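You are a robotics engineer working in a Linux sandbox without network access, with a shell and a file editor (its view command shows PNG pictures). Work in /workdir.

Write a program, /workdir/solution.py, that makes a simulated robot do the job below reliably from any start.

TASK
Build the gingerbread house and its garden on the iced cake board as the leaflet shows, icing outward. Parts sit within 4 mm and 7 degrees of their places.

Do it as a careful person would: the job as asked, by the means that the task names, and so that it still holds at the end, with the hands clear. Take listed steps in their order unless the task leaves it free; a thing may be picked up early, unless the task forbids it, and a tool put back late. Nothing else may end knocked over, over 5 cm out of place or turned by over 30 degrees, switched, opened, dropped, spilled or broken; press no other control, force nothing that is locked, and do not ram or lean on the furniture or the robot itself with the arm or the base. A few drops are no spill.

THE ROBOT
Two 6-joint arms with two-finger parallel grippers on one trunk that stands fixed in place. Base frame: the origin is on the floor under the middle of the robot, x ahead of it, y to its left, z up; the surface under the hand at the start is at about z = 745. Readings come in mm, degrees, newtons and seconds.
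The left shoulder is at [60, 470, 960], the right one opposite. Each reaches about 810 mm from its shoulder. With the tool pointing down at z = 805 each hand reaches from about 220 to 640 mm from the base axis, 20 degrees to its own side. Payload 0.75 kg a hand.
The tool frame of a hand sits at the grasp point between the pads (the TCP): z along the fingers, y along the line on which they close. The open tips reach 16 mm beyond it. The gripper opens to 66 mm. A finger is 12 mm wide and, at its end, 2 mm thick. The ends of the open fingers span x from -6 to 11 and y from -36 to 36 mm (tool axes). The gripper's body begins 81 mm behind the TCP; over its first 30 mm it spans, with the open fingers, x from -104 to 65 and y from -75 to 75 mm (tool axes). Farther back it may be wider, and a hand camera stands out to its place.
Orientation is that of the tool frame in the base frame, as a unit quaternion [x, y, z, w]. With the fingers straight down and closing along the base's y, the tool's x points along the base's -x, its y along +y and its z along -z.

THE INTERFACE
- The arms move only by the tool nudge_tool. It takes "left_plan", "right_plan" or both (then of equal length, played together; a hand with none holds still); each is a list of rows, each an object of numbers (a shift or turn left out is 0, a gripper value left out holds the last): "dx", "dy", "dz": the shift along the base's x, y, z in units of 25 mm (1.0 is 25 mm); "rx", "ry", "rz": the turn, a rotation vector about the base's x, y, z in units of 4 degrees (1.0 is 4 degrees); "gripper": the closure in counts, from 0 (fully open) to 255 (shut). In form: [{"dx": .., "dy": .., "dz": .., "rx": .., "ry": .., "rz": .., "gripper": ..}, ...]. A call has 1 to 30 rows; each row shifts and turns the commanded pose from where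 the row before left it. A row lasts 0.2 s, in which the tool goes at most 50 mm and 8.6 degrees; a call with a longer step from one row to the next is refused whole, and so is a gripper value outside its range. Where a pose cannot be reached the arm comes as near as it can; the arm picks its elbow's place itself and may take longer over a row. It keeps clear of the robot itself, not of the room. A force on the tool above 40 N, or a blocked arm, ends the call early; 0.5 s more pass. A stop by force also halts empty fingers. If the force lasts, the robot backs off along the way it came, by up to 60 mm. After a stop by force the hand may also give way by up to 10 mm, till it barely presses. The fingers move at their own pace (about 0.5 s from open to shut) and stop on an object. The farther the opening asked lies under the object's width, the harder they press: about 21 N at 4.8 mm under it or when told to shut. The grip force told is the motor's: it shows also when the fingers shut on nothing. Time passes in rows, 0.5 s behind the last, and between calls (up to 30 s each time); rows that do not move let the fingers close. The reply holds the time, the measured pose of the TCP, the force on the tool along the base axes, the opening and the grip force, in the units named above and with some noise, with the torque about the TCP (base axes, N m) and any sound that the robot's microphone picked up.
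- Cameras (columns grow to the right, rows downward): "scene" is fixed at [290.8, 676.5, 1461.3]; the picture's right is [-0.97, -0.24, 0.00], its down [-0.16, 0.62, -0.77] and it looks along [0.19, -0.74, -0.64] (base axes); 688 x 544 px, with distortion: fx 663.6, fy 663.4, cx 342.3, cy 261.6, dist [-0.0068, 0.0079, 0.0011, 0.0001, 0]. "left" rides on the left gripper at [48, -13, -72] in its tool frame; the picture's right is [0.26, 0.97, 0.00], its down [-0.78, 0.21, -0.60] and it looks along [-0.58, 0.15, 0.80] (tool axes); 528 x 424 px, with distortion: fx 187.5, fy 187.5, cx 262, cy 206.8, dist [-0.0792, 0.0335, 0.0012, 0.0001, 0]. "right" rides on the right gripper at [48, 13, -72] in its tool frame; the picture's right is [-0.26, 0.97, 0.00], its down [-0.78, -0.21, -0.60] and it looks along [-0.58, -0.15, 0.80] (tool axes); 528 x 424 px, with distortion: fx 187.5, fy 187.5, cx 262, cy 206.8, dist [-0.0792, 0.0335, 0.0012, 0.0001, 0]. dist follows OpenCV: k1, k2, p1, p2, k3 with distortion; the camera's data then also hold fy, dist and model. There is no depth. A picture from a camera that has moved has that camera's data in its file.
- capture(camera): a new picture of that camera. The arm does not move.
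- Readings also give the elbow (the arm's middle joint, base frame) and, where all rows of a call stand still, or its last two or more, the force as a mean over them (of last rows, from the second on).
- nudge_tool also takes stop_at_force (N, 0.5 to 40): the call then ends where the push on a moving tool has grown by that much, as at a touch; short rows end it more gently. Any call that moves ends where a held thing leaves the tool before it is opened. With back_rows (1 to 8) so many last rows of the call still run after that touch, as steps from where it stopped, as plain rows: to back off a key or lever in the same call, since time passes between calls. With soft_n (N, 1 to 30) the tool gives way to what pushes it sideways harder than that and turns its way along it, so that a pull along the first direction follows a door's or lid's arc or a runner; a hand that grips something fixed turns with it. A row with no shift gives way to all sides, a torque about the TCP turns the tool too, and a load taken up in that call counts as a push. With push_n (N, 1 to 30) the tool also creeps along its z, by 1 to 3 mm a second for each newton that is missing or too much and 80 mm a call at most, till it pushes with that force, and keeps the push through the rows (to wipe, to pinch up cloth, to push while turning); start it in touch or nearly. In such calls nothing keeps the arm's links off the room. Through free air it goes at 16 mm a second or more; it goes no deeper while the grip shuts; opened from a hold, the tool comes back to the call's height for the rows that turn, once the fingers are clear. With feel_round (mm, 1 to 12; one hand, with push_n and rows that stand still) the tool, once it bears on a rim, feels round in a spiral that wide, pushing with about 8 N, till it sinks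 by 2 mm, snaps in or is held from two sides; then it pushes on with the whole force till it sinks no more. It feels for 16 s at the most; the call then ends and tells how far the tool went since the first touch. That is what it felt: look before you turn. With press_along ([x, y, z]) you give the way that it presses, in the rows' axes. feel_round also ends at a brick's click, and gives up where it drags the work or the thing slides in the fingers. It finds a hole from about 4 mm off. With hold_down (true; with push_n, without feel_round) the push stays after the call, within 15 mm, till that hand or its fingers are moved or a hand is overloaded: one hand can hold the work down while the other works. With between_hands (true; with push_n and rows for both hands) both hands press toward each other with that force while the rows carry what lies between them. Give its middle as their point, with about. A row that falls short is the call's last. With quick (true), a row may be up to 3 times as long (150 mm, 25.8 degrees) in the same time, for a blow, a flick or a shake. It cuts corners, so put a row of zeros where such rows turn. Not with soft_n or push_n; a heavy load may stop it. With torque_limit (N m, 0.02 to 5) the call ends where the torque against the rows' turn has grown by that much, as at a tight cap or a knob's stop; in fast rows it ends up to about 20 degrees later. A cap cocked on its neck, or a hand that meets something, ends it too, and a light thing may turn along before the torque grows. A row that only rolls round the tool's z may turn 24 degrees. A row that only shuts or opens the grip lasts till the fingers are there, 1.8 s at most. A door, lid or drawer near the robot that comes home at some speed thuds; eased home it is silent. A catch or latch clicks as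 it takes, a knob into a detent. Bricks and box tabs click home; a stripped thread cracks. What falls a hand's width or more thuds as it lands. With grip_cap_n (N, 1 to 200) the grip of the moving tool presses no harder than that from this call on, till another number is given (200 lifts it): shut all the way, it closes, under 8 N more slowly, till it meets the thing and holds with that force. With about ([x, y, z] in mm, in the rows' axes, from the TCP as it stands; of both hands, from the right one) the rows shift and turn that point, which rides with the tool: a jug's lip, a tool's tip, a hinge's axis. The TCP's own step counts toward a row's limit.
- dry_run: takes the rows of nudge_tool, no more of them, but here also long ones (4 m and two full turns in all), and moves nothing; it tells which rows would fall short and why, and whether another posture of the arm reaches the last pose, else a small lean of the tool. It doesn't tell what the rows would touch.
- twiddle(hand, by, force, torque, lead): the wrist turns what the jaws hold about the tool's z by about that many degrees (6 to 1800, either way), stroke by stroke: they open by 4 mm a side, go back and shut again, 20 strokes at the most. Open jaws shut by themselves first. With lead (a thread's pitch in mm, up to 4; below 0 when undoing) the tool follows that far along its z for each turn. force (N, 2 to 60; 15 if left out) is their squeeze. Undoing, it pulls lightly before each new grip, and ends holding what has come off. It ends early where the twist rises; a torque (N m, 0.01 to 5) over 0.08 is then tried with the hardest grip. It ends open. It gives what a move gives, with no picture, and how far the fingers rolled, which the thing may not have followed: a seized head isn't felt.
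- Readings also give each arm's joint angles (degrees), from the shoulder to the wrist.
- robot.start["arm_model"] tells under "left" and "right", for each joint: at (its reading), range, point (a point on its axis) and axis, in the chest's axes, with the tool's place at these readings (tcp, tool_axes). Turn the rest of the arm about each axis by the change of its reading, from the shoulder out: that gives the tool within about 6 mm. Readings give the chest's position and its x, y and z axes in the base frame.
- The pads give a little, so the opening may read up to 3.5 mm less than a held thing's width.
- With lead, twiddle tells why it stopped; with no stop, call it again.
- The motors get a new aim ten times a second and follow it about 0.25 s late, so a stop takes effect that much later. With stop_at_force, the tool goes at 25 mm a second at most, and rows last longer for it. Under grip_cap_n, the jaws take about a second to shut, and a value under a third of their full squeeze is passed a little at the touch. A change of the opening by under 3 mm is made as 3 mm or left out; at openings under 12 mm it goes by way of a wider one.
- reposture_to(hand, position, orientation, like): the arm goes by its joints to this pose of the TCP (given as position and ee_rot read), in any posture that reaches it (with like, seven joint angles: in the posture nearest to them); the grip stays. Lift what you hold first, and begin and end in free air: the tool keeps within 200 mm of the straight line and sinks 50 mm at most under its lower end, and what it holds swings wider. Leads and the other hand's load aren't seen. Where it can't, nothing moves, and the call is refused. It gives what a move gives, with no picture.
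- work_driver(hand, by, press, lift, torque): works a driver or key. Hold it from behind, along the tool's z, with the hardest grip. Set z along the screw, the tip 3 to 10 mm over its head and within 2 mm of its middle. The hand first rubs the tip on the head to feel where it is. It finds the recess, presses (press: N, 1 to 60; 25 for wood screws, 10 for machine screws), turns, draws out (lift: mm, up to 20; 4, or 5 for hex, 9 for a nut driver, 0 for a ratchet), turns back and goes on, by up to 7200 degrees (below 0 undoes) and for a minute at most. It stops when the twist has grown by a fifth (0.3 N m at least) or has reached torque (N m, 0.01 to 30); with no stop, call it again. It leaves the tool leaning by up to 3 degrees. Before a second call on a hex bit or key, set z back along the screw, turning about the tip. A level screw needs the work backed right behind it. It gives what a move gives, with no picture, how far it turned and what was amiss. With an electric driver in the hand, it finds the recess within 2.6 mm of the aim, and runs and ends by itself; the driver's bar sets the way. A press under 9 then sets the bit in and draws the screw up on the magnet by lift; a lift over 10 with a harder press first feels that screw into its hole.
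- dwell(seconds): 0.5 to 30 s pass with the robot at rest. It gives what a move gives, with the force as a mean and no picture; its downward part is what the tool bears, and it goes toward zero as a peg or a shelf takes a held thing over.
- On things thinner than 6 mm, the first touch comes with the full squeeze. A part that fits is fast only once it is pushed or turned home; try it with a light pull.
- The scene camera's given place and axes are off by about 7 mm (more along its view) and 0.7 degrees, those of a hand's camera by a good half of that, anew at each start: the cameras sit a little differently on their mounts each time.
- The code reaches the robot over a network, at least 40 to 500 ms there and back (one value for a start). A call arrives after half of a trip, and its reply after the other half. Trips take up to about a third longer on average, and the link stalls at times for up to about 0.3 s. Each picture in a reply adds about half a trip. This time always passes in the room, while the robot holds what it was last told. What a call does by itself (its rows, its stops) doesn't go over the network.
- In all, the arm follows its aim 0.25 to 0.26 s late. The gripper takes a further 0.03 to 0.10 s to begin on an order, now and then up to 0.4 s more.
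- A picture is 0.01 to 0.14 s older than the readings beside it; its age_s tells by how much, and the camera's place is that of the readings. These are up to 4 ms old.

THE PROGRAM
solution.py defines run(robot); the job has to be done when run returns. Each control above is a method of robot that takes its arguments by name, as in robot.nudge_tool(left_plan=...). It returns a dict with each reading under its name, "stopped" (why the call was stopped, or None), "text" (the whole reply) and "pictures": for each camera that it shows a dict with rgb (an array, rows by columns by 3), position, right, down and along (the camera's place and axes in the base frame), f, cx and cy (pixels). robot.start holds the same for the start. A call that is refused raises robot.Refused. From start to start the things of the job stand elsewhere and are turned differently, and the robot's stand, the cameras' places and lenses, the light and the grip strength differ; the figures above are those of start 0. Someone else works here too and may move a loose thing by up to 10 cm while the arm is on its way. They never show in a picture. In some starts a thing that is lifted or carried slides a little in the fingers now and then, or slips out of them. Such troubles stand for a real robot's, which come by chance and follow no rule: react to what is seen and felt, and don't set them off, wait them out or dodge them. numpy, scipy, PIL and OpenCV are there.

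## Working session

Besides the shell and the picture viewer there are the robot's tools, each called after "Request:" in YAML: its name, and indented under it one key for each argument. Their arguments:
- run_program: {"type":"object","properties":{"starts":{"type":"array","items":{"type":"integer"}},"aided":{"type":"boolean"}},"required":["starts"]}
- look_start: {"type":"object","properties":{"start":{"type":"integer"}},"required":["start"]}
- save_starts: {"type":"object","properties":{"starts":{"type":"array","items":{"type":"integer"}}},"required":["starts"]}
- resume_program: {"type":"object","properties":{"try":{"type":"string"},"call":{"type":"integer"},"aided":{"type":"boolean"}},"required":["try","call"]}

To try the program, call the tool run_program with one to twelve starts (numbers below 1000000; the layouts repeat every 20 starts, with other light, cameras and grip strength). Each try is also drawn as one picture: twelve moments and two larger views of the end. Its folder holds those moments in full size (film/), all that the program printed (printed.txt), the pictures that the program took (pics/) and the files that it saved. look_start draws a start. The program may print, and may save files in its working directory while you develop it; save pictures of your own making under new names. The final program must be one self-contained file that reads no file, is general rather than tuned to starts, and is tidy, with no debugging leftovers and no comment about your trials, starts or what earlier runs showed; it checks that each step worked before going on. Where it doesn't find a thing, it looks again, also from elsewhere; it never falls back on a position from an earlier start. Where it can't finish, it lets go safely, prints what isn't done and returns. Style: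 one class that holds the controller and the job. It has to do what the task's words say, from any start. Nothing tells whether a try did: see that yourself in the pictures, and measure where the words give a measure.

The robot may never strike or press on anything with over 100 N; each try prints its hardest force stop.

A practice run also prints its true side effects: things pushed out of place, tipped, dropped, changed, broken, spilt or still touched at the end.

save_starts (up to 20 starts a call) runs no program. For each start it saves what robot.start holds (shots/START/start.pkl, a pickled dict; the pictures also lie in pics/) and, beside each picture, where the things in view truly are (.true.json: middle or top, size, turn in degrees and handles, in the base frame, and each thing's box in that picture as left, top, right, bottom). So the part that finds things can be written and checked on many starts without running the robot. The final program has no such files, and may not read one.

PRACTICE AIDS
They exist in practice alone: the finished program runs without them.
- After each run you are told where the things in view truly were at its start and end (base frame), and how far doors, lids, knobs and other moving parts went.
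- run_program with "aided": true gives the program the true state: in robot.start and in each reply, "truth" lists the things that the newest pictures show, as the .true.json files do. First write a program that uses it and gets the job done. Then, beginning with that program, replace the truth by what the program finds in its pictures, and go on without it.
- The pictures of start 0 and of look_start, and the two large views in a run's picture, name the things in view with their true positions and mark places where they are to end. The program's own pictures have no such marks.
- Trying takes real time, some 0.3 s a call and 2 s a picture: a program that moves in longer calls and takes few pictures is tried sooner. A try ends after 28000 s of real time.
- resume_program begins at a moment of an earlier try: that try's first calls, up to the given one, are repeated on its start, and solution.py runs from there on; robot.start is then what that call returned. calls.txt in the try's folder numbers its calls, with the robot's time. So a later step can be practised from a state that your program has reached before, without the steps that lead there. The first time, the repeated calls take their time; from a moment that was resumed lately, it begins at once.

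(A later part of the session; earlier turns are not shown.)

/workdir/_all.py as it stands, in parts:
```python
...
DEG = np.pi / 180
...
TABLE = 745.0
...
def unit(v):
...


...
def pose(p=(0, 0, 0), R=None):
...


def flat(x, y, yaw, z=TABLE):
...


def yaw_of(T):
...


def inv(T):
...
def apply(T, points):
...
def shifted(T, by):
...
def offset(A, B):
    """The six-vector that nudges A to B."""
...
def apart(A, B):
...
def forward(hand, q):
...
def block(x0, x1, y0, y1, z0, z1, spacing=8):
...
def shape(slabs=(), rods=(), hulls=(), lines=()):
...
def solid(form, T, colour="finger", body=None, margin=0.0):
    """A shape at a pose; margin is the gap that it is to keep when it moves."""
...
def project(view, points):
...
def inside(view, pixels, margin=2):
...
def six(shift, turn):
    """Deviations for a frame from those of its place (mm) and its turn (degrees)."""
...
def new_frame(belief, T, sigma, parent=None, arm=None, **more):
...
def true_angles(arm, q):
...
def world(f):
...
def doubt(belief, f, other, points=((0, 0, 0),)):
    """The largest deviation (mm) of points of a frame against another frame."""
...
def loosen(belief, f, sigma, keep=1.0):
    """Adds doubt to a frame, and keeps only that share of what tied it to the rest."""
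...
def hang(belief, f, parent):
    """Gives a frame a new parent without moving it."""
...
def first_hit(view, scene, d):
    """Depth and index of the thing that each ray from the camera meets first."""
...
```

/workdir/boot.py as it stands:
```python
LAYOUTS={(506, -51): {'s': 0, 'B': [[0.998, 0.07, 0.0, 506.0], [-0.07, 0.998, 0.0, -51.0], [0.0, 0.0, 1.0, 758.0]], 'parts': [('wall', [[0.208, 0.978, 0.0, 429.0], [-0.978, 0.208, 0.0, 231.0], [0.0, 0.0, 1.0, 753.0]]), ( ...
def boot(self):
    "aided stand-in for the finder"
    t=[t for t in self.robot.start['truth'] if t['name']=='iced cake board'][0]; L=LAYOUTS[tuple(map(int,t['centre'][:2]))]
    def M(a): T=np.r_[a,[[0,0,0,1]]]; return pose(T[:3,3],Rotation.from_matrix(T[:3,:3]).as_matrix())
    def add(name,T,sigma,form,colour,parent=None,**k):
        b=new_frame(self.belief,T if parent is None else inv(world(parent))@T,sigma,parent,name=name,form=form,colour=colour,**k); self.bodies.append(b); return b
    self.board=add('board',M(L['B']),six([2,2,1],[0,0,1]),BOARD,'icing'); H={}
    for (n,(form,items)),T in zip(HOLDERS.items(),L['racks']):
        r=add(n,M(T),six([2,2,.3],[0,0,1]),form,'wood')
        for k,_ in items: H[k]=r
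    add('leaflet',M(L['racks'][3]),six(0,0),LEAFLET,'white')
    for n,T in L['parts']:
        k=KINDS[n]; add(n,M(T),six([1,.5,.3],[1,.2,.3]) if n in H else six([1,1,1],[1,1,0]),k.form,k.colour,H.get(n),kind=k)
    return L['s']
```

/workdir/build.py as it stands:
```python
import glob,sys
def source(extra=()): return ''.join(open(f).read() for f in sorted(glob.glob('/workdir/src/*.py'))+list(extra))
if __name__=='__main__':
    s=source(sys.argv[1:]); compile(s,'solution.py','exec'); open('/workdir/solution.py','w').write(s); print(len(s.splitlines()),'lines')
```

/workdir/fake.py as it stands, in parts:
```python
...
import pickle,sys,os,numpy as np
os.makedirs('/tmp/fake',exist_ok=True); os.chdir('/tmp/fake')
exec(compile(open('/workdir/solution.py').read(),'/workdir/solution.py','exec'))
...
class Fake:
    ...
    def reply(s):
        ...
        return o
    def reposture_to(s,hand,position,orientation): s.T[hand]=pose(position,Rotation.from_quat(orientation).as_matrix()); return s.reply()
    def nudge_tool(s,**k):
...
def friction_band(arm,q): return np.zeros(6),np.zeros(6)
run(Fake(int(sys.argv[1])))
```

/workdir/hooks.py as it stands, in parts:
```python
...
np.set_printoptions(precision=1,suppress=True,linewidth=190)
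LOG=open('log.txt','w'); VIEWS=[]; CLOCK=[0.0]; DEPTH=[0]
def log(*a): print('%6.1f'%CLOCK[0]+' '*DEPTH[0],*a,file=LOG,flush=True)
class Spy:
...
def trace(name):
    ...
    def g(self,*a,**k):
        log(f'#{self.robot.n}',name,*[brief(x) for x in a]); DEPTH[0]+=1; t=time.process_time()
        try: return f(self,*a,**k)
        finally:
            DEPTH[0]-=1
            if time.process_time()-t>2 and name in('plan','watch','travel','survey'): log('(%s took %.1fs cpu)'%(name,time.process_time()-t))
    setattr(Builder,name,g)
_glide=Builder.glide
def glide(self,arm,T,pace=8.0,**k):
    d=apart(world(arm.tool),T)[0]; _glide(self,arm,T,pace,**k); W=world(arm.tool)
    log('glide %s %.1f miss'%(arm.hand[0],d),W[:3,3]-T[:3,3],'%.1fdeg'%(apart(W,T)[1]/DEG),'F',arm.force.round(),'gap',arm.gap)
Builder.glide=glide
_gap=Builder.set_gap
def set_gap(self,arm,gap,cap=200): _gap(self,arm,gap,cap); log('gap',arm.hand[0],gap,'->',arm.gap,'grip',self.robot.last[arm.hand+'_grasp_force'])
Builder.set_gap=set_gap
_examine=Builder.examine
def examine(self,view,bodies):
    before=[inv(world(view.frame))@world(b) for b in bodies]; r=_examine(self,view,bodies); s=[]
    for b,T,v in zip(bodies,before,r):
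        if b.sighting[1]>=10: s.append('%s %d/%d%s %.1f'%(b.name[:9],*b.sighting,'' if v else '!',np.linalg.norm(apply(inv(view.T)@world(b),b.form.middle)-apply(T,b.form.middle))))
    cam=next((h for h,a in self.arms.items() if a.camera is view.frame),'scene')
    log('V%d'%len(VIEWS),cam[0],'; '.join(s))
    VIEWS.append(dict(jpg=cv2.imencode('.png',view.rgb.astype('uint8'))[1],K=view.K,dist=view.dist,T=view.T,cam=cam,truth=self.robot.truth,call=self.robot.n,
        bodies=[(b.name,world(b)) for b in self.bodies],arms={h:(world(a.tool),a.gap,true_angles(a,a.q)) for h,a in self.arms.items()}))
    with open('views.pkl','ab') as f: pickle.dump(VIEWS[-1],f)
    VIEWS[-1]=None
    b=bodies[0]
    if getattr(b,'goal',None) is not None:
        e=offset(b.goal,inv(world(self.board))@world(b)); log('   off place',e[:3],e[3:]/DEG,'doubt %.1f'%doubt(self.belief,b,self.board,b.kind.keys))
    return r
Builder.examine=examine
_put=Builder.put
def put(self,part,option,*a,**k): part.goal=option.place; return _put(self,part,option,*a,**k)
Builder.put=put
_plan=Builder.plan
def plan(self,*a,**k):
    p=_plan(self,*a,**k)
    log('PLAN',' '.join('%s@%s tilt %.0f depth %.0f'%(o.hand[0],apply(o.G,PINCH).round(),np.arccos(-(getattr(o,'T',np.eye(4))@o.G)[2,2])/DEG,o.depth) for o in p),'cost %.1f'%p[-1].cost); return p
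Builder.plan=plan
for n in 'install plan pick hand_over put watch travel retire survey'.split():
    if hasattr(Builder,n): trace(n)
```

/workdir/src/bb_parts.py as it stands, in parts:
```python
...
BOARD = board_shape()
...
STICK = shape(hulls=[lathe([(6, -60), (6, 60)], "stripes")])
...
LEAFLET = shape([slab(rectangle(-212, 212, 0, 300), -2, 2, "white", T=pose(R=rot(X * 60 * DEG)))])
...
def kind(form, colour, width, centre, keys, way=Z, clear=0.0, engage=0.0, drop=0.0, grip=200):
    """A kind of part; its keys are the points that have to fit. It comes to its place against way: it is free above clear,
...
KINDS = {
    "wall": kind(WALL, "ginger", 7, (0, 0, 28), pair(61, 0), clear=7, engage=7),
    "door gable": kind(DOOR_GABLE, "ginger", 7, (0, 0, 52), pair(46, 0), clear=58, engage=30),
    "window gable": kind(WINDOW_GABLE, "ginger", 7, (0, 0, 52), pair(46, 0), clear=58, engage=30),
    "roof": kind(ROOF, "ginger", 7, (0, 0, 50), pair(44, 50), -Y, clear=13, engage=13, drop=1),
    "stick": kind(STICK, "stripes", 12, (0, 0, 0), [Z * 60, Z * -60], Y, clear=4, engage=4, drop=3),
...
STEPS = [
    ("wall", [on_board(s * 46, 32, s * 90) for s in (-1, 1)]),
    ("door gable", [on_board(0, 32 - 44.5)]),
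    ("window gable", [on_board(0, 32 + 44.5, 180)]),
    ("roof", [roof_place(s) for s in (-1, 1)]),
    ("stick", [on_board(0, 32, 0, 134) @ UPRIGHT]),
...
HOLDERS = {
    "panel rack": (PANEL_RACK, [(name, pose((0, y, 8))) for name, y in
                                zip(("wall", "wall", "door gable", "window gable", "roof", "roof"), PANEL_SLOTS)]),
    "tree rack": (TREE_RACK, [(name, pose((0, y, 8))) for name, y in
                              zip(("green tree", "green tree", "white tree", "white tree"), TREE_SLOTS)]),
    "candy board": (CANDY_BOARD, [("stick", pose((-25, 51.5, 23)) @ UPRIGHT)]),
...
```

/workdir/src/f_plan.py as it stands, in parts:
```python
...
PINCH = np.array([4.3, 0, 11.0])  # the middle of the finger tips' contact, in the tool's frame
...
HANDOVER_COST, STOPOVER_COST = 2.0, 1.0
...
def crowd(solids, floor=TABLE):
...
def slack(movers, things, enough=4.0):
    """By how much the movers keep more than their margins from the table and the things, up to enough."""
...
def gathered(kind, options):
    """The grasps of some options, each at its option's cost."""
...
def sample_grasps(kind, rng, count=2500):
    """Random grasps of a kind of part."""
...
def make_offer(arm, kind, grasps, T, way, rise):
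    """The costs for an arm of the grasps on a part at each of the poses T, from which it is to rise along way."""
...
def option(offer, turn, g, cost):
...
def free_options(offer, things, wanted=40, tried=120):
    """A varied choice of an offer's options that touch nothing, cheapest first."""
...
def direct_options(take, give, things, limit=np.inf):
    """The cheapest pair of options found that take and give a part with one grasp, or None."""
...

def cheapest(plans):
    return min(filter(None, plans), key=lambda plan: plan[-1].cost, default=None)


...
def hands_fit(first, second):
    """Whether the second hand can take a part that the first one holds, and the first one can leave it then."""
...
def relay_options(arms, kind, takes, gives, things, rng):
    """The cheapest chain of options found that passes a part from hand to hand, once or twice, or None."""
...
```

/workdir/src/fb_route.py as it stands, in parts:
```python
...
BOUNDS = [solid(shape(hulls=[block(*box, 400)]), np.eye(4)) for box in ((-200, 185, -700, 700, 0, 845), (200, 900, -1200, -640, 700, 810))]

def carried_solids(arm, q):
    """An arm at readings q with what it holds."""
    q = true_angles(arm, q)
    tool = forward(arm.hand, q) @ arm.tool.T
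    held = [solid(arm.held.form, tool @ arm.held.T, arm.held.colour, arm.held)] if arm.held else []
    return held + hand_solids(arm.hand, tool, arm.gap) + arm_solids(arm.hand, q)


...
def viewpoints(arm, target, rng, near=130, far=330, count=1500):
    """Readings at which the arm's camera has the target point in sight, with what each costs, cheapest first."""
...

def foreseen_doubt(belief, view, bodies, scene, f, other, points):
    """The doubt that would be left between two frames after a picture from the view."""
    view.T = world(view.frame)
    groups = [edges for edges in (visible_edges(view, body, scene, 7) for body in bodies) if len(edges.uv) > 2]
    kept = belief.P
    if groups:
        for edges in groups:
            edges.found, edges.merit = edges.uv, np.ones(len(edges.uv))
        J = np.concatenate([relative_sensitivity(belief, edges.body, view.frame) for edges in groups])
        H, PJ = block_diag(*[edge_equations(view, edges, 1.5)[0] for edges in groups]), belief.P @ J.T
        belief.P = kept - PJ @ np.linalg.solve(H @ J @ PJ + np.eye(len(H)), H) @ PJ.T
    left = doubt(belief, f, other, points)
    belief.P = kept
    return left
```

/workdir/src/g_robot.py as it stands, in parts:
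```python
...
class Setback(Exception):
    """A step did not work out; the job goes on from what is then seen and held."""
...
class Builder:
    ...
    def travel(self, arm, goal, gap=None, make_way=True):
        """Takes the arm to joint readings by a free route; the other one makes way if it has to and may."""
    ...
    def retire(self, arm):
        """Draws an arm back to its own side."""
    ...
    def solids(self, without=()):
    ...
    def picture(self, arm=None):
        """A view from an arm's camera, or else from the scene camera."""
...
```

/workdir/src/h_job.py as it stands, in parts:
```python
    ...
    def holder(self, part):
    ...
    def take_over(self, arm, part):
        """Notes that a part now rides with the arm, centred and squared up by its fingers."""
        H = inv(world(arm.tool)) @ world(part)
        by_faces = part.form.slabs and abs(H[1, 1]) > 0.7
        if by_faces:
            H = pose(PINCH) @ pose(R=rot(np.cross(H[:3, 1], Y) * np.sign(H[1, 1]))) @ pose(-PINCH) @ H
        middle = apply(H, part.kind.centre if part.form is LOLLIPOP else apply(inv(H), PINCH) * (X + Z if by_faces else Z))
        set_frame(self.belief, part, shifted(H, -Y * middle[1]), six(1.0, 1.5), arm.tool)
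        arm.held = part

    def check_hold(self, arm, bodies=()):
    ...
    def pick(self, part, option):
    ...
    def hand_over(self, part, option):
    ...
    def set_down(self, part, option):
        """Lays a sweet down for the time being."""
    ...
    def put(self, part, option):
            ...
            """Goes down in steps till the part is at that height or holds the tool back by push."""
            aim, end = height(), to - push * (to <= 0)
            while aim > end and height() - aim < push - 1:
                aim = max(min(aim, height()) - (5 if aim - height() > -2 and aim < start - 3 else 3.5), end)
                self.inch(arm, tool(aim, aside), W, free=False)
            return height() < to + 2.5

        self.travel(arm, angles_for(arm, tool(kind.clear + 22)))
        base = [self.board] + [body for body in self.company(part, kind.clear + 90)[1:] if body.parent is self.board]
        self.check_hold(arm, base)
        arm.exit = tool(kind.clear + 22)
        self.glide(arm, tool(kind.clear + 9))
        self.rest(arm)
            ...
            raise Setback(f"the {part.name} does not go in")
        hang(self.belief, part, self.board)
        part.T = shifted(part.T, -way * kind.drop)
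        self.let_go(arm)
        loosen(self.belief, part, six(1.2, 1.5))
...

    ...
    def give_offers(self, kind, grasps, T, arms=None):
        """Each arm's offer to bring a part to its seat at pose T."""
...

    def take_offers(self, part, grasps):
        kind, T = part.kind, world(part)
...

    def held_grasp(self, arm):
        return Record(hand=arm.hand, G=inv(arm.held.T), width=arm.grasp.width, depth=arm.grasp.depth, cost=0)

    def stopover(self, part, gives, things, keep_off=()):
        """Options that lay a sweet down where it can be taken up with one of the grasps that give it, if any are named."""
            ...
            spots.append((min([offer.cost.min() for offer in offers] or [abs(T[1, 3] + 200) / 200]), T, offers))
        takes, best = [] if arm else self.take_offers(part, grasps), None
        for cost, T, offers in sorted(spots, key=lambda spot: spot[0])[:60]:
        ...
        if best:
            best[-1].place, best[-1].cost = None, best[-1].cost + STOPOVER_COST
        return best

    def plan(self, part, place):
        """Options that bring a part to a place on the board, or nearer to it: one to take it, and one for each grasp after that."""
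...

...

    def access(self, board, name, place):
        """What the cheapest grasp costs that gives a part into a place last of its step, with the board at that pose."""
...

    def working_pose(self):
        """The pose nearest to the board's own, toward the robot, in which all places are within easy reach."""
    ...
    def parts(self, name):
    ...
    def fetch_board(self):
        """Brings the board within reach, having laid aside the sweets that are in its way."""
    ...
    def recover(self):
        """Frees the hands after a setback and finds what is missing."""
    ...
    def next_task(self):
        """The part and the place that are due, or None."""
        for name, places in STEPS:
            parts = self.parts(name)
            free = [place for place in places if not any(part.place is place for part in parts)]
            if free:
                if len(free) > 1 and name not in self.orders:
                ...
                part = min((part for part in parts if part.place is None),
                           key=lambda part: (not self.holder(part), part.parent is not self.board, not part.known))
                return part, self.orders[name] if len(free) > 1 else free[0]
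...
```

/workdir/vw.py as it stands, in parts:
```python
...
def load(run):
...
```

```bash
cd /workdir && python - <<'E'
import re
s=open('boot.py').read()
head=s.split('\ndef boot')[0]
open('boot.py','w').write(head+'''
def boot(self):
    "aided stand-in for the finder"
    t=[t for t in self.robot.start['truth'] if t['name']=='iced cake board'][0]; L=LAYOUTS[tuple(map(int,t['centre'][:2]))]
    def M(a): T=np.r_[a,[[0,0,0,1]]]; return pose(T[:3,3],Rotation.from_matrix(T[:3,:3]).as_matrix())
    def add(name,T,sigma,form,colour,parent=None,kind=None):
        b=new_frame(self.belief,T if parent is None else inv(world(parent))@T,sigma,parent,name=name,form=form,colour=colour,kind=kind,known=True,place=None,stopovers=0); self.bodies.append(b); return b
    self.board=add('board',M(L['B']),six([2,2,1],[0,0,1]),BOARD,'icing'); H={}
    for (n,(form,items)),T in zip(HOLDERS.items(),L['racks']):
        r=add(n,M(T),six([2,2,.3],[0,0,1]),form,'wood')
        for k,_ in items: H[k]=r
    add('leaflet',M(L['racks'][3]),six(0,0),LEAFLET,'white')
    for n,T in L['parts']:
        k=KINDS[n]; add(n,M(T),six([1,.5,.3],[1,.2,.3]) if n in H else six([1,1,1],[1,1,0]),k.form,k.colour,H.get(n),kind=k)
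    self.front=min(apply(world(b),b.form.balls[:,:3])[:,0].min() for b in self.bodies)
    return L['s']
''')
h=open('hooks.py').read()
h=h[:h.index('_glide=Builder.glide')]+'''_glide=Builder.glide
def glide(self,arm,T,*a,**k):
    d=apart(world(arm.tool),T)[0]; n=self.robot.n; _glide(self,arm,T,*a,**k); W=world(arm.tool)
    log('glide %s %.1f n%d miss'%(arm.hand[0],d,self.robot.n-n),W[:3,3]-T[:3,3],'%.1fdeg'%(apart(W,T)[1]/DEG),'F',np.round(self.reply[arm.hand+'_contact_force']),'gap',arm.gap); DEPTH[1]=0
def glide_(self,*a,**k): DEPTH[1]=1; glide(self,*a,**k)
Builder.glide=glide_
_inch=Builder.inch
def inch(self,arm,T,*a,**k):
    _inch(self,arm,T,*a,**k); W=world(arm.tool)
    if not DEPTH[1]: log('inch',arm.hand[0],W[:3,3],'miss',W[:3,3]-T[:3,3],'F',np.round(self.reply[arm.hand+'_contact_force']),'gap',arm.gap)
Builder.inch=inch
_gap=Builder.set_gap
def set_gap(self,arm,gap,cap=200): _gap(self,arm,gap,cap); log('gap',arm.hand[0],gap,'->',arm.gap,'grip',self.reply[arm.hand+'_grasp_force'])
Builder.set_gap=set_gap
NV=[0]
def keep_view(self,view):
    cam=next((h for h,a in self.arms.items() if a.camera is view.frame),'scene')
    d=dict(jpg=cv2.imencode('.png',view.rgb.astype('uint8'))[1],K=view.K,dist=view.dist,T=view.T,cam=cam,truth=self.robot.truth,call=self.robot.n,
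        bodies=[(b.name,world(b)) for b in self.bodies if b.known],arms={h:(world(a.tool),a.gap,true_angles(a,a.q)) for h,a in self.arms.items()})
    with open('views.pkl','ab') as f: pickle.dump(d,f)
    NV[0]+=1; return 'V%d %s'%(NV[0]-1,cam[0])
_examine=Builder.examine
def examine(self,view,bodies,*a,**k):
    before=[inv(world(view.frame))@world(b) for b in bodies]; r=_examine(self,view,bodies,*a,**k); s=[]
    for b,T,v in zip(bodies,before,r):
        if b.sighting[1]>=10: s.append('%s %d/%d%s %.1f'%(b.name[:9],*b.sighting,'' if v else '!',np.linalg.norm(apply(inv(view.T)@world(b),b.form.middle)-apply(T,b.form.middle))))
    log(keep_view(self,view),'; '.join(s))
    b=bodies[0]
    if getattr(b,'goal',None) is not None:
        e=offset(b.goal,inv(world(self.board))@world(b)); log('   off place',e[:3],e[3:]/DEG,'doubt %.1f'%doubt(self.belief,b,self.board,b.kind.keys))
    return r
Builder.examine=examine
_put=Builder.put
def put(self,part,option,*a,**k):
    part.goal=option.seat
    try: return _put(self,part,option,*a,**k)
    finally: part.goal=None
Builder.put=put
def show_plan(p):
    if p: log('PLAN',' '.join('held' if o is None else '%s@%s tilt %.0f depth %.0f'%(o.hand[0],apply(o.G,PINCH).round(),np.arccos(-(getattr(o,'T',np.eye(4))@o.G)[2,2])/DEG,o.depth) for o in p),'cost %.1f'%p[-1].cost,'' if p[-1].place is not None else 'stopover at %s'%p[-1].T[:3,3])
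_carry=Builder.carry_out
def carry_out(self,part,p): show_plan(p); return _carry(self,part,p)
Builder.carry_out=carry_out
_init=Setback.__init__
def _sb(self,*a): _init(self,*a); log('SETBACK',*a)
Setback.__init__=_sb
for n in 'plan pick hand_over put set_down watch travel retire survey recover fetch_board working_pose pull_board return_board find_missing overlook'.split():
    if hasattr(Builder,n): trace(n)
'''
h=h.replace('DEPTH=[0]','DEPTH=[0,0]').replace("and name in('plan','watch','travel','survey')","and name in('plan','watch','travel','survey','working_pose','overlook')")
open('hooks.py','w').write(h)
f=open('fake.py').read()
f=f.replace("def reposture_to(s,hand,position,orientation): s.T[hand]=pose(position,Rotation.from_quat(orientation).as_matrix()); return s.reply()","def reposture_to(s,hand,position,orientation,like=None): s.T[hand]=pose(position,Rotation.from_quat(orientation).as_matrix()); s.t+=.8; return s.reply()")
open('fake.py','w').write(f)

g=open('src/g_robot.py').read()
g+='''
    def overlook(self, points, weight):
        """A view from where a hand's camera has the most of some weighted points in sight; these count less from then on."""
        best, most = None, -np.inf
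        for arm in [arm for arm in self.arms.values() if not arm.held] or self.arms.values():
            things = crowd(self.solids([arm.held]) + self.unknown() + BOUNDS)
            for target in self.rng.choice(points, 4, p=weight / weight.sum()):
                for q, cost in viewpoints(arm, target, self.rng, 230, 400, 400)[:10]:
                    own = carried_solids(arm, q)
                    if slack(own, things, 28) >= 28:
                        arm.lens.T = forward(arm.hand, true_angles(arm, q)) @ arm.camera.T
                        seen = clearness(arm.lens, own + self.solids([arm.held]), points)
                        merit = seen @ weight / weight.sum() - 0.02 * cost
                        if merit > most:
                            best, most = (arm, q, seen), merit
        if best is None:
            raise Setback("no place to look from")
        arm, q, seen = best
        weight *= 1 - 0.85 * seen
        self.travel(arm, q)
        return self.picture(arm)

    def unknown(self):
        """The room that things not yet found may take up."""
        return [] if all(body.known for body in self.bodies if not body.kind) else UNKNOWN
'''
open('src/g_robot.py','w').write(g)
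r=open('src/fb_route.py').read()
r=r.replace('''

def carried_solids(''','''UNKNOWN = [solid(shape(hulls=[block(*box, 400)]), np.eye(4)) for box in ((240, 900, -640, 520, 700, 885), (690, 950, -450, 400, 700, 1010))]


def carried_solids(''',1)
r=r.replace('''def foreseen_doubt(''','''def clearness(view, scene, points):
    """How well a view shows each of some points, from 0 to 1."""
    sight = points - view.T[:3, 3]
    reach = np.linalg.norm(sight, axis=1)
    free = inside(view, project(view, points), 14) & (first_hit(view, scene, unit(sight))[0] > reach - 12)
    return free * np.clip(1.9 - reach / view.K[0, 0] / 2.2, 0, 1)


def foreseen_doubt(''')
open('src/fb_route.py','w').write(r)
open('exp.py','w').write('''
def find_missing(self):
    for b in self.bodies:
        if not b.known:
            log('STUB refind',b.name); b.known=True; b.lost=getattr(b,'lost',0)+1
            if b.lost>2: raise RuntimeError('lost '+b.name)
            if b.parent is None: loosen(self.belief,b,six([4,4,1],[1,1,3]))
Builder.find_missing=find_missing
def run(robot):
    b=Builder(Spy(robot)); s=boot(b); fails=0
    try:
        for a in b.arms.values(): b.retire(a)
        log(keep_view(b,b.picture()),'survey')
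        pts=np.array([(x,y,TABLE+15.) for x in range(270,740,40) for y in range(-590,420,40)]); w=np.ones(len(pts))
        for k in range(4):
            v=b.overlook(pts,w); log(keep_view(b,v),'survey left',w.mean().round(2),(w>.5).mean().round(2))
            b.examine(v,[x for x in b.bodies if x.form is not LEAFLET])
        for k in range(3):
            try: b.fetch_board(); break
            except Setback: b.recover()
        while fails<8:
            try:
                for name,places in list(STEPS):
                    if not b.parts(name): STEPS.remove((name,places))
                task=b.next_task()
                if task is None: break
                b.carry_out(task[0],b.plan(*task))
            except Setback:
                fails+=1
                for k in range(3):
                    try: b.recover(); break
                    except Setback: pass
        for a in b.arms.values(): b.retire(a)
    except Exception: log(traceback.format_exc())
    print('layout',s,'fails',fails,'placed',sum(x.place is not None for x in b.bodies),'calls',b.robot.n,'cpu %.0f'%time.process_time())
''')
E
python build.py hooks.py boot.py exp.py && OMP_NUM_THREADS=1 timeout 560 python fake.py 1; grep -v -E "glide|inch|off place|V[0-9]+ |gap |travel" /tmp/fake/log.txt | cut -c1-170 | head -70
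```

```text
2105 lines
layout 1 fails 8 placed 0 calls 729 cpu 43
   0.0 #0 retire left
   3.7 #2 retire right
   8.0 #5 overlook  
  11.1 #7 overlook  
  14.8 #9 overlook  
  19.9 #11 overlook  
  26.6 #13 fetch_board
  26.6  #13 working_pose
  26.6  (working_pose took 6.5s cpu)
  26.6  #13 pull_board [452.  55. 758.]
  26.6 #13 plan wall [-46.  32.   0.]
  26.6 PLAN l@[-2.  0. 35.] tilt 25 depth 35 l@[-2.  0. 35.] tilt 25 depth 35 cost 1.0 
  26.6 #13 pick wall left
  43.8 #29 put wall left
  57.0  #34 watch right [wall,board] wall board  [?,?,?]
 101.8  SETBACK the wall does not go in
 101.8 #114 recover
 104.2 #117 plan wall [-46.  32.   0.]
 104.2 PLAN held l@[-2. -0. 35.] tilt 25 depth 35 cost 0.2 
 104.2 #117 put wall left
 107.7  #121 watch right [wall,board] wall board  [?,?,?]
 151.7  SETBACK the wall does not go in
 151.7 #200 recover
 154.1 #203 plan wall [-46.  32.   0.]
 154.1 PLAN held l@[-2. -0. 35.] tilt 25 depth 35 cost 0.2 
 154.1 #203 put wall left
 157.6  #207 watch right [wall,board] wall board  [?,?,?]
 201.6  SETBACK the wall does not go in
 201.6 #286 recover
 204.0 #289 plan wall [-46.  32.   0.]
 204.0 PLAN held l@[-2. -0. 35.] tilt 25 depth 35 cost 0.2 
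 204.0 #289 put wall left
 207.5  #293 watch right [wall,board] wall board  [?,?,?]
 257.0  SETBACK the wall does not go in
 257.0 #374 recover
 259.4 #377 plan wall [-46.  32.   0.]
 259.4 PLAN held l@[-2. -0. 35.] tilt 25 depth 35 cost 0.2 
 259.4 #377 put wall left
 262.9  #381 watch right [wall,board] wall board  [?,?,?]
 307.7  SETBACK the wall does not go in
 307.7 #461 recover
 310.1 #464 plan wall [-46.  32.   0.]
 310.1 PLAN held l@[-2. -0. 35.] tilt 25 depth 35 cost 0.2 
 310.1 #464 put wall left
 313.6  #468 watch right [wall,board] wall board  [?,?,?]
 371.0  SETBACK the wall does not go in
 371.0 #550 recover
 373.4 #553 plan wall [-46.  32.   0.]
 373.4 PLAN held l@[-2. -0. 35.] tilt 25 depth 35 cost 0.2 
 373.4 #553 put wall left
 373.4   #553 retire right
 385.1  #559 watch right [wall,board] wall board  [?,?,?]
 429.1  SETBACK the wall does not go in
 429.1 #638 recover
 431.5 #641 plan wall [-46.  32.   0.]
 431.5 PLAN held l@[-2. -0. 35.] tilt 25 depth 35 cost 0.2 
 431.5 #641 put wall left
 435.0  #645 watch right [wall,board] wall board  [?,?,?]
 479.8  SETBACK the wall does not go in
 479.8 #725 recover
 482.2 #728 retire left
 487.3 #729 retire right
```

```bash
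cd /workdir && python - <<'E'
f=open('fake.py').read()
f=f.replace("run(Fake(","""_inch0=Builder.inch
def inch2(self,arm,T,*a,**k):
    p=arm.held
    if p is not None and getattr(p,'goal',None) is not None:
        S=world(self.board)@p.goal; way=S[:3,:3]@p.kind.way; h=np.mean((apply(T@p.T,p.kind.keys)-apply(S,p.kind.keys))@way)
        if h<0: T=shifted(T,-way*h)
    return _inch0(self,arm,T,*a,**k)
Builder.inch=inch2
run(Fake(""")
f=f.replace("os.makedirs('/tmp/fake',exist_ok=True); os.chdir('/tmp/fake')","D_='/tmp/fake'+sys.argv[1]; os.system(f'rm -rf {D_}; mkdir {D_}'); os.chdir(D_)")
open('fake.py','w').write(f)
E
(OMP_NUM_THREADS=1 timeout 560 python fake.py 1 & OMP_NUM_THREADS=1 timeout 560 python fake.py 14; wait); for s in 1 14; do grep -E "PLAN|SETBACK|Error|took|pull_board|line " /tmp/fake$s/log.txt | cut -c1-150 | head -40; done
```

```text
layout 1 fails 8 placed 7 calls 343 cpu 47
layout 14 fails 1 placed 15 calls 899 cpu 119
  26.6  (working_pose took 5.3s cpu)
  26.6  #13 pull_board [452.  55. 758.]
  26.6 PLAN l@[-2.  0. 35.] tilt 25 depth 35 l@[-2.  0. 35.] tilt 25 depth 35 cost 1.0 
  67.7 PLAN l@[-12.   0.  32.] tilt 15 depth 35 l@[-12.   0.  32.] tilt 15 depth 35 cost 1.3 
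 113.7 PLAN l@[ 0.  0. 71.] tilt 5 depth 50 l@[ 0.  0. 71.] tilt 5 depth 50 cost 1.3 
 179.7 PLAN l@[-0.  0. 62.] tilt 32 depth 55 l@[-0.  0. 62.] tilt 32 depth 55 cost 1.5 
 254.5 PLAN l@[-2.  0. 53.] tilt 7 depth 55 l@[-2.  0. 53.] tilt 45 depth 55 cost 1.5 
 317.8 PLAN l@[-59.   0.  69.] tilt 32 depth 30 l@[-59.   0.  69.] tilt 53 depth 30 cost 7.2 
 367.9 PLAN r@[  0.   1. -11.] tilt 23 depth 15 r@[  0.   1. -11.] tilt 23 depth 15 cost 1.9 
 413.2  SETBACK no grasp brings the green tree to its place
 413.2  SETBACK no grasp brings the green tree to its place
 413.2  SETBACK no grasp brings the green tree to its place
 413.2  SETBACK no grasp brings the green tree to its place
 413.2  SETBACK no grasp brings the green tree to its place
 413.2  SETBACK no grasp brings the green tree to its place
 413.2  SETBACK no grasp brings the green tree to its place
 413.2  SETBACK no grasp brings the green tree to its place
  27.2  (working_pose took 23.4s cpu)
  27.2  PLAN r@[-0. -0. -0.] tilt 6 depth 16 r@[-0. -0. -0.] tilt 21 depth 16 cost 2.4 stopover at [ 384.6 -244.7  756. ]
  58.9  PLAN r@[-0.  0. 12.] tilt 0 depth 16 r@[-0.  0. 12.] tilt 0 depth 16 cost 1.5 stopover at [ 370.  -303.7  745. ]
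  86.1  #66 pull_board [392. -45. 758.]
 146.2 PLAN l@[ 0.  0. 32.] tilt 3 depth 30 l@[ 0.  0. 32.] tilt 3 depth 30 cost 0.7 
 190.3 PLAN l@[-2.  0. 38.] tilt 42 depth 45 l@[-2.  0. 38.] tilt 42 depth 45 cost 1.7 
 234.1 PLAN l@[-0.  0. 65.] tilt 23 depth 55 l@[-0.  0. 65.] tilt 23 depth 55 cost 1.4 
 289.3 PLAN l@[ 1.  0. 81.] tilt 8 depth 40 l@[ 1.  0. 81.] tilt 8 depth 40 cost 1.3 
 339.4 PLAN l@[-0.  0. 63.] tilt 12 depth 45 r@[58.  0. 70.] tilt 58 depth 25 cost 5.0 
 414.9 (plan took 2.2s cpu)
 414.9 PLAN l@[ 0.  0. 55.] tilt 3 depth 50 r@[-2.  0. 19.] tilt 174 depth 25 l@[-56.   0.  60.] tilt 55 depth 35 cost 7.9 
 522.0 PLAN r@[-0.  1. -5.] tilt 12 depth 14 r@[-0.  1. -5.] tilt 1 depth 14 cost 0.8 
 569.4 PLAN r@[ 1.  0. 26.] tilt 16 depth 30 r@[ 1.  0. 26.] tilt 16 depth 30 cost 0.7 
 618.9 PLAN r@[ 0.  0. 18.] tilt 55 depth 30 l@[-11.   0.  47.] tilt 50 depth 15 cost 5.1 
 678.5  SETBACK no grasp brings the white tree to its place
 678.5 PLAN r@[-12.   0.  45.] tilt 34 depth 15 r@[-12.   0.  45.] tilt 34 depth 15 cost 7.5 
 733.8 PLAN r@[14.  0. 35.] tilt 16 depth 25 r@[14.  0. 35.] tilt 16 depth 25 cost 1.9 
 805.0 (plan took 5.6s cpu)
 805.0 PLAN r@[ 0. -0. -0.] tilt 15 depth 16 r@[ 0. -0. -0.] tilt 14 depth 16 cost 3.9 stopover at [ 574.1 -194.8  756. ]
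 841.9 PLAN r@[ 0. -0. -0.] tilt 37 depth 16 r@[ 0. -0. -0.] tilt 64 depth 16 cost 3.0 
 881.1 PLAN r@[-0. -0. -0.] tilt 34 depth 16 r@[-0. -0. -0.] tilt 50 depth 16 cost 2.4 
 911.6  (watch took 2.2s cpu)
 921.5 PLAN r@[ 0.  0. 12.] tilt 23 depth 16 r@[ 0.  0. 12.] tilt 23 depth 16 cost 0.6 
 955.4 PLAN r@[-0.  0. 12.] tilt 23 depth 16 r@[-0.  0. 12.] tilt 23 depth 16 cost 0.6 
```

```bash
cd /workdir && cat > pl.py <<'E'
"planning study: pl.py layouts...  (places parts by fiat)"
import sys,os,pickle,json,time,numpy as np
from build import source
os.makedirs('/tmp/pl',exist_ok=True); os.chdir('/tmp/pl')
exec(compile(source(['/workdir/boot.py']),'/workdir/_all.py','exec')); open('/workdir/_all.py','w').write(source(['/workdir/boot.py']))
np.set_printoptions(precision=1,suppress=True,linewidth=190)
def make(n):
    st=pickle.load(open(f'/workdir/shots/{n}/start.pkl','rb')); st['truth']=json.load(open(f'/workdir/shots/{n}/pics/000_scene.true.json'))['things']
    b=Builder(Record(start=st)); boot(b)
    k=KINDS['green gumdrop']; b.bodies.append(new_frame(b.belief,flat(300,-590,0),six(1,1),name='green gumdrop',form=k.form,colour=k.colour,kind=k,known=True,place=None,stopovers=0))
    return b
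def tilt(o): return np.arccos(-(o.T@o.G)[2,2])/DEG
if __name__=='__main__':
  for n in map(int,sys.argv[1:]):
    b=make(n); t0=time.process_time(); s=world(b.board); g=b.working_pose(); out=['%d yaw %.0f x %.0f pull %s %.0fs'%(n,yaw_of(s)/DEG,s[0,3],(g-s)[:2,3].round(),time.process_time()-t0)]; b.board.T=g
    for p in b.bodies:
        if p.kind and p.parent is None and slack([solid(p.form,world(p),margin=12)],crowd([solid(BOARD,g)],-np.inf))<0: p.T=shifted(p.T,(300-p.T[0,3],-640+30*len(out)-p.T[1,3],0)); out.append('aside')
    while (t:=b.next_task()):
        p,place=t
        for k in range(3):
            try:
                pl=b.plan(p,place); o=pl[-1]
                if o.place is None: out.append('via'); p.T=o.T; p.stopovers+=1; continue
                out.append('%s:%s%.0f/%.0f'%(p.name[:2]+p.name[-1],''.join(x.hand[0] for x in (pl if hasattr(o,'meeting') else pl[:1])).upper(),o.cost,tilt(o))); break
            except Setback: out.append('FAIL'+p.name[:2])
        p.parent,p.T,p.place=b.board,place,place
    print(' '.join(out),'%.0fs'%(time.process_time()-t0),flush=True)
E
cat > t22.py <<'E'
from pl import *
b=make(1); s=world(b.board)
for pull in (0,40,70,100):
    B=shifted(s,(-pull,0,0)); print(pull,[(n[:2],round(b.access(B,n,p),1)) for n,ps in STEPS[3:] for p in ps])
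print(b.front)
E
OMP_NUM_THREADS=1 python t22.py
```

```text
0 [('ro', np.float64(2.8)), ('ro', np.float64(2.6)), ('st', np.float64(0.3)), ('gr', np.float64(1.5)), ('gr', np.float64(0.4)), ('wh', np.float64(1.4)), ('wh', np.float64(1.0)), ('lo', np.float64(0.5)), ('lo', np.float64(0.0)), ('re', np.float64(0.0)), ('ye', np.float64(0.4)), ('gr', np.float64(0.0))]
40 [('ro', np.float64(3.3)), ('ro', np.float64(2.7)), ('st', np.float64(0.1)), ('gr', np.float64(1.4)), ('gr', np.float64(0.4)), ('wh', np.float64(1.1)), ('wh', np.float64(1.4)), ('lo', np.float64(0.1)), ('lo', np.float64(0.2)), ('re', np.float64(0.0)), ('ye', np.float64(0.4)), ('gr', np.float64(0.0))]
70 [('ro', np.float64(2.9)), ('ro', np.float64(3.0)), ('st', np.float64(0.1)), ('gr', np.float64(1.4)), ('gr', np.float64(0.5)), ('wh', np.float64(1.2)), ('wh', np.float64(1.3)), ('lo', np.float64(0.0)), ('lo', np.float64(0.6)), ('re', np.float64(0.0)), ('ye', np.float64(0.4)), ('gr', np.float64(0.0))]
100 [('ro', np.float64(2.9)), ('ro', np.float64(2.3)), ('st', np.float64(0.1)), ('gr', np.float64(1.2)), ('gr', np.float64(0.4)), ('wh', np.float64(1.1)), ('wh', np.float64(1.2)), ('lo', np.float64(0.0)), ('lo', np.float64(0.1)), ('re', np.float64(0.0)), ('ye', np.float64(0.4)), ('gr', np.float64(0.0))]
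272.1748573294258
```

```bash
cd /workdir && cat > t22.py <<'E'
from pl import *
b=make(1); s=world(b.board)
while (t:=b.next_task())[0].name!='green tree':
    p,place=t; p.parent,p.T,p.place=b.board,place,place
p,place=t; kind=p.kind; print((s@place)[:3,3])
things,grasps=crowd(b.solids([p])+BOUNDS),sample_grasps(kind,b.rng)
gives=[o for f in b.give_offers(kind,grasps,s@place) for o in free_options(f,things)]
takes=[o for f in b.take_offers(p,grasps) for o in free_options(f,things)]
for L in (gives,takes):
    print(len(L)); [print(o.hand,round(o.cost,1),apply(o.G,PINCH),o.G[:3,2],o.width) for o in L[:4]]
print(sum(hands_fit(a,c) for a in takes for c in gives))
r=relay_options(b.arms,kind,takes,gives,things,b.rng); print(r and r[-1].cost)
E
OMP_NUM_THREADS=1 python t22.py; grep -n -A12 "413.2" /tmp/fake1/log.txt | head -20
```

```text
[567.  75. 758.]
7
left 1.5 [ 0.   0.  46.5] [ 0.  -0.5 -0.8] 32.6
left 1.5 [ 0.   0.  46.5] [ 0.  -0.6 -0.8] 32.6
left 1.5 [ 0.   0.  46.5] [ 0.  -0.6 -0.8] 32.6
left 1.5 [ 0.   0.  46.5] [ 0.  -0.6 -0.8] 32.6
26
right 0.4 [-0.5  0.  29.6] [-0.3  0.  -1. ] 7.0
right 0.4 [-2.7  0.  28.5] [-0.3  0.  -0.9] 7.0
right 0.4 [ 1.1  0.  26.7] [ 0.  0. -1.] 7.0
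right 0.4 [ 0.2  0.  24. ] [ 0.3  0.  -1. ] 7.0
0
None
309: 413.2  glide r 30.5 n4 miss [-0.1 -0.1 -0. ] 0.0deg F [0 0 0] gap 20.932000000000002
310: 413.2  V74 r stick 38/38 0.0; board 108/108 0.0; window ga 24/24 0.0; roof 31/31 0.0; roof 24/24 0.0
311: 413.2     off place [ 0.   0.7 -0.1] [ 0.2 -0.   0.3] doubt 1.9
312: 413.2  V75 l stick 21/21 0.0; board 65/65 0.0; roof 19/19 0.0; roof 15/15 0.0
313: 413.2     off place [ 0.   0.7 -0.1] [ 0.2 -0.   0.3] doubt 1.0
314: 413.2 #341 plan green tree [-115.  -20.    0.]
315: 413.2  SETBACK no grasp brings the green tree to its place
316: 413.2 #341 recover
317: 413.2 #341 plan green tree [-115.  -20.    0.]
318: 413.2  SETBACK no grasp brings the green tree to its place
319: 413.2 #341 recover
320: 413.2 #341 plan green tree [-115.  -20.    0.]
321: 413.2  SETBACK no grasp brings the green tree to its place
322: 413.2 #341 recover
323: 413.2 #341 plan green tree [-115.  -20.    0.]
324: 413.2  SETBACK no grasp brings the green tree to its place
325: 413.2 #341 recover
326: 413.2 #341 plan green tree [-115.  -20.    0.]
327: 413.2  SETBACK no grasp brings the green tree to its place
328: 413.2 #341 recover
```

```bash
cd /workdir && python - <<'E'
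s=open('src/h_job.py').read()
a=s.index("    def take_offers(self"); b=s.index("    def held_grasp")
s=s[:a]+'''    def take_offers(self, kind, grasps, T, seated=False):
        """Each arm's offer to take up a part that has pose T, maybe in a seat on the board."""
        way, rise = (T[:3, :3] @ kind.way, kind.clear + 22) if seated else (Z, 34)
        return [make_offer(arm, kind, grasps, T[None], way, rise) for arm in self.arms.values()]

'''+s[b:]
s=s.replace("takes, best = [] if arm else self.take_offers(part, grasps), None","takes, best = [] if arm else self.take_offers(kind, grasps, world(part)), None")
s=s.replace("best[-1].place, best[-1].cost = None, best[-1].cost + STOPOVER_COST","vars(best[-1]).update(place=None, seat=None, cost=best[-1].cost + STOPOVER_COST)")
a=s.index("    def plan(self"); b=s.index("    def access(")
s=s[:a]+'''    def free_places(self, name):
        return [place for place in dict(STEPS)[name] if not any(part.place is place for part in self.parts(name))]

    def plan(self, part, place, detours=True):
        """Options that bring a part to a place on the board, or nearer to it: one to take it, and one for each grasp after that."""
        kind, board, arm = part.kind, world(self.board), self.holder(part)
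        things, grasps = crowd(self.solids([part]) + BOUNDS), sample_grasps(kind, self.rng)
        offers = self.give_offers(kind, grasps, board @ place)
        if arm:
            takes = [self.held_grasp(arm)]
            plan = cheapest([None, o] for o in free_options(self.give_offers(kind, gathered(kind, takes), board @ place, [arm])[0], things))
        else:
            takes = self.take_offers(kind, grasps, world(part), part.seated)
            plan = cheapest(direct_options(take, give, things) for take, give in zip(takes, offers))
        if cost_of(plan) > 5.5:
            gives = [o for offer in offers for o in free_options(offer, things)]
            if kind.form.slabs or kind.form is STICK:
                takes = takes if arm else [o for offer in takes for o in free_options(offer, things)]
                plan = cheapest([plan, relay_options(self.arms, kind, takes, gives, things, self.rng)])
            elif gives and detours and (not plan or part.stopovers < 2):
                plan = cheapest([plan, self.stopover(part, gives, things)])
        if plan and not hasattr(plan[-1], "place"):
            T = inv(board) @ plan[-1].T
            plan[-1].place, plan[-1].seat = place, shifted(T, -T[:3, :3] @ kind.way * kind.drop)
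        for twin in self.free_places(part.name):
            if detours and twin is not place and cost_of(plan) > 6.5 and part.name.endswith("tree") and not part.seated:
                takes = self.take_offers(kind, grasps, board @ twin, True)
                onward = cheapest(direct_options(take, give, things) for take, give in zip(takes, offers))
                first = onward and self.plan(part, twin, False)
                if first:
                    first[-1].place, first[-1].cost = None, cost_of(first) + cost_of(onward) + STOPOVER_COST
                    plan = cheapest([plan, first])
        return plan

    def carry_out(self, part, plan):
        if not plan:
            raise Setback(f"no grasp brings the {part.name} to its place")
        if not self.holder(part):
            self.pick(part, plan[0])
        for option in plan[1:]:
            if option.hand != self.holder(part).hand:
                self.hand_over(part, option)
        part.stopovers += plan[-1].place is None
        if plan[-1].seat is None:
            self.set_down(part, plan[-1])
        else:
            self.put(part, plan[-1])

'''+s[b:]
s=s.replace('''        for name, places in STEPS:
            parts = self.parts(name)
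            free = [place for place in places if not any(part.place is place for part in parts)]
''','''        for name, _ in STEPS:
            parts, free = self.parts(name), self.free_places(name)
''')
s=s.replace("part.parent is not self.board, not part.known))","not part.seated, not part.known))")
s=s.replace("""        hang(self.belief, part, self.board)
        part.T = shifted(part.T, -way * kind.drop)
""","""        hang(self.belief, part, self.board)
        part.T, part.seated = shifted(part.T, -way * kind.drop), True
""")
s=s.replace("        arm.held = part\n","        arm.held, part.seated = part, False\n")
s=s.replace("[1:] if body.parent is self.board]","[1:] if body.seated]")
open('src/h_job.py','w').write(s)
f=open('src/f_plan.py').read()
f=f.replace('''def cheapest(plans):
    return min(filter(None, plans), key=lambda plan: plan[-1].cost, default=None)
''','''def cost_of(plan):
    return plan[-1].cost if plan else np.inf


def cheapest(plans):
    return min(plans, key=cost_of, default=None)
''')
open('src/f_plan.py','w').write(f)
for n in ('boot.py','pl.py'):
    t=open(n).read().replace('place=None,stopovers=0','place=None,seated=False,stopovers=0')
    t=t.replace("pl=b.plan(p,place); o=pl[-1]","pl=b.plan(p,place)\n                if not pl: raise Setback\n                o=pl[-1]").replace("out.append('via'); p.T=o.T; p.stopovers+=1; continue","out.append('via%.0f'%o.cost); p.parent=None; p.T=o.T; p.seated=o.seat is not None; p.stopovers+=1; continue")
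    open(n,'w').write(t)
E
(OMP_NUM_THREADS=1 timeout 560 python pl.py 1 2 3 5 7 9 10 11 13 17 18 > o1.txt 2>&1 & OMP_NUM_THREADS=1 timeout 560 python pl.py 0 4 6 8 12 14 15 16 19 > o2.txt 2>&1; wait); cat o1.txt o2.txt; python build.py hooks.py boot.py exp.py
```

```text
1 yaw 180 x 452 pull [0. 0.] 7s wal:L1/23 wal:L1/19 doe:L1/20 wie:L2/33 rof:L2/45 rof:LR6/52 stk:R2/15 via5 gre:L3/32 gre:R1/22 whe:RL5/26 whe:R2/12 via3 lop:L2/53 FAILlo FAILlo FAILlo via1 rep:L0/14 via1 yep:L0/13 via1 grp:L0/15 93s
2 yaw -99 x 513 pull [0. 0.] 4s wal:L2/52 wal:LR4/47 doe:L2/56 wie:LR4/78 FAILro FAILro FAILro FAILro FAILro FAILro stk:R2/16 gre:R1/6 gre:RL4/43 whe:RL4/35 whe:R2/33 lop:R0/50 lop:R1/52 rep:R0/14 yep:R0/7 grp:R0/6 22s
3 yaw -90 x 488 pull [0. 0.] 4s wal:R3/44 wal:LR4/47 doe:L2/56 wie:LR4/38 rof:LR5/50 rof:L5/57 stk:R1/9 gre:R3/21 gre:R1/1 whe:R3/16 whe:R3/0 lop:R1/71 FAILlo FAILlo FAILlo rep:R0/3 yep:R0/7 grp:R0/2 59s
5 yaw -167 x 452 pull [0. 0.] 5s wal:L1/15 wal:L1/19 doe:L1/5 wie:L2/33 rof:L2/45 rof:L5/61 stk:R3/26 via5 gre:L3/11 gre:R1/18 whe:R2/12 FAILwh FAILwh FAILwh via3 lop:L1/61 FAILlo via4 lop:L1/68 via1 rep:L0/12 via2 yep:L1/21 via2 grp:L0/12 53s
7 yaw -30 x 502 pull [0. 0.] 7s wal:LR4/68 wal:L1/24 doe:L2/30 wie:L2/25 rof:LR5/68 rof:LR6/93 stk:R2/30 gre:R3/22 gre:R2/18 whe:R2/22 whe:R3/31 lop:R0/40 FAILlo FAILlo FAILlo rep:R0/1 yep:R0/14 grp:R0/7 66s
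9 yaw 2 x 431 pull [0. 0.] 8s wal:L1/15 wal:L1/19 doe:L1/24 wie:L1/2 rof:L2/45 rof:L5/54 stk:R1/17 gre:R3/45 gre:R1/3 whe:R3/35 whe:R2/13 lop:R1/51 lop:R1/55 rep:R0/0 yep:R0/12 grp:R0/3 22s
10 yaw -178 x 482 pull [0. 0.] 8s wal:L1/23 wal:L1/19 doe:L1/20 wie:L2/42 rof:L2/45 rof:LR10/81 stk:R3/26 via6 gre:L3/43 gre:R1/33 whe:RL4/48 whe:R3/54 via3 lop:L1/58 via3 lop:L1/66 via1 rep:L0/2 via3 yep:L0/11 via1 grp:L0/12 72s
11 yaw -87 x 503 pull [0. 0.] 6s wal:L5/53 wal:L1/24 doe:L1/24 wie:LRL6/57 rof:LR5/46 rof:LR6/93 stk:R2/42 FAILgr FAILgr FAILgr gre:R1/1 whe:R2/14 whe:RL4/50 FAILlo FAILlo FAILlo via3 lop:R1/69 rep:R1/24 yep:R0/12 grp:R0/5 97s
0 yaw -4 x 506 pull [-40.   0.] 8s wal:L2/34 wal:L1/25 doe:L2/50 wie:L5/4 rof:LR5/46 rof:L5/63 stk:R1/13 gre:R4/50 gre:R1/13 whe:R3/48 whe:R3/9 lop:R0/46 lop:R0/55 rep:R0/0 yep:R0/11 grp:R0/5 25s
4 yaw 86 x 448 pull [-40.   0.] 22s wal:L1/12 wal:L1/21 doe:L1/7 wie:L1/11 rof:L2/56 rof:L6/56 stk:R1/20 gre:R1/15 FAILgr FAILgr FAILgr whe:R2/13 FAILwh FAILwh FAILwh via4 lop:R2/53 via6 lop:L4/61 rep:R0/9 via4 yep:L2/35 via3 grp:L2/43 88s
6 yaw 8 x 434 pull [0. 0.] 6s wal:L1/15 wal:L1/17 doe:L2/41 wie:L1/6 rof:L2/45 rof:L5/61 stk:R1/13 gre:R5/52 gre:R1/3 whe:R4/47 whe:R2/13 lop:R1/72 FAILlo FAILlo FAILlo rep:R0/5 yep:R0/11 grp:R0/6 49s
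8 yaw 91 x 534 pull [-130.    0.] 19s aside wal:L1/6 wal:L1/24 doe:L1/7 wie:L1/20 rof:L2/45 FAILro FAILro FAILro stk:R0/9 gre:R1/15 FAILgr gre:RL5/55 whe:R3/0 whe:RL6/23 via5 via4 FAILlo FAILlo FAILlo FAILlo rep:R0/11 via4 yep:L2/35 via3 grp:L2/33 110s
12 yaw 104 x 444 pull [-40.   0.] 17s wal:L1/1 wal:LR4/54 doe:L1/16 wie:L1/11 rof:L2/45 rof:LR6/62 stk:R1/5 gre:R4/34 gre:R1/2 whe:R3/11 FAILwh whe:RL5/22 FAILlo FAILlo lop:R3/36 FAILlo FAILlo FAILlo rep:R0/4 via3 yep:L2/39 via2 grp:L0/0 107s
14 yaw 88 x 582 pull [-190.    0.] 38s aside aside wal:L2/43 wal:L1/33 doe:L1/31 wie:L1/13 rof:L2/45 FAILro FAILro FAILro stk:R0/5 gre:R5/35 gre:R1/6 FAILwh FAILwh FAILwh whe:R2/14 lop:R4/50 lop:R1/39 rep:R1/22 yep:R1/16 via2 grp:L0/12 82s
2119 lines
```

```bash
cd /workdir && python - <<'E'
s=open('exp.py').read()
s=s.replace("while fails<8:","tries={}\n        while fails<25:").replace("""                b.carry_out(task[0],b.plan(*task))""","""                k=tries[id(task[1])]=tries.get(id(task[1]),0)+1
                if k>4:
                    if b.holder(task[0]): break
                    log('SKIP',task[0].name); task[0].place=task[1]; continue
                b.carry_out(task[0],b.plan(*task))""")
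open('exp.py','w').write(s)
E
python build.py hooks.py boot.py exp.py
```

```text
2124 lines
```

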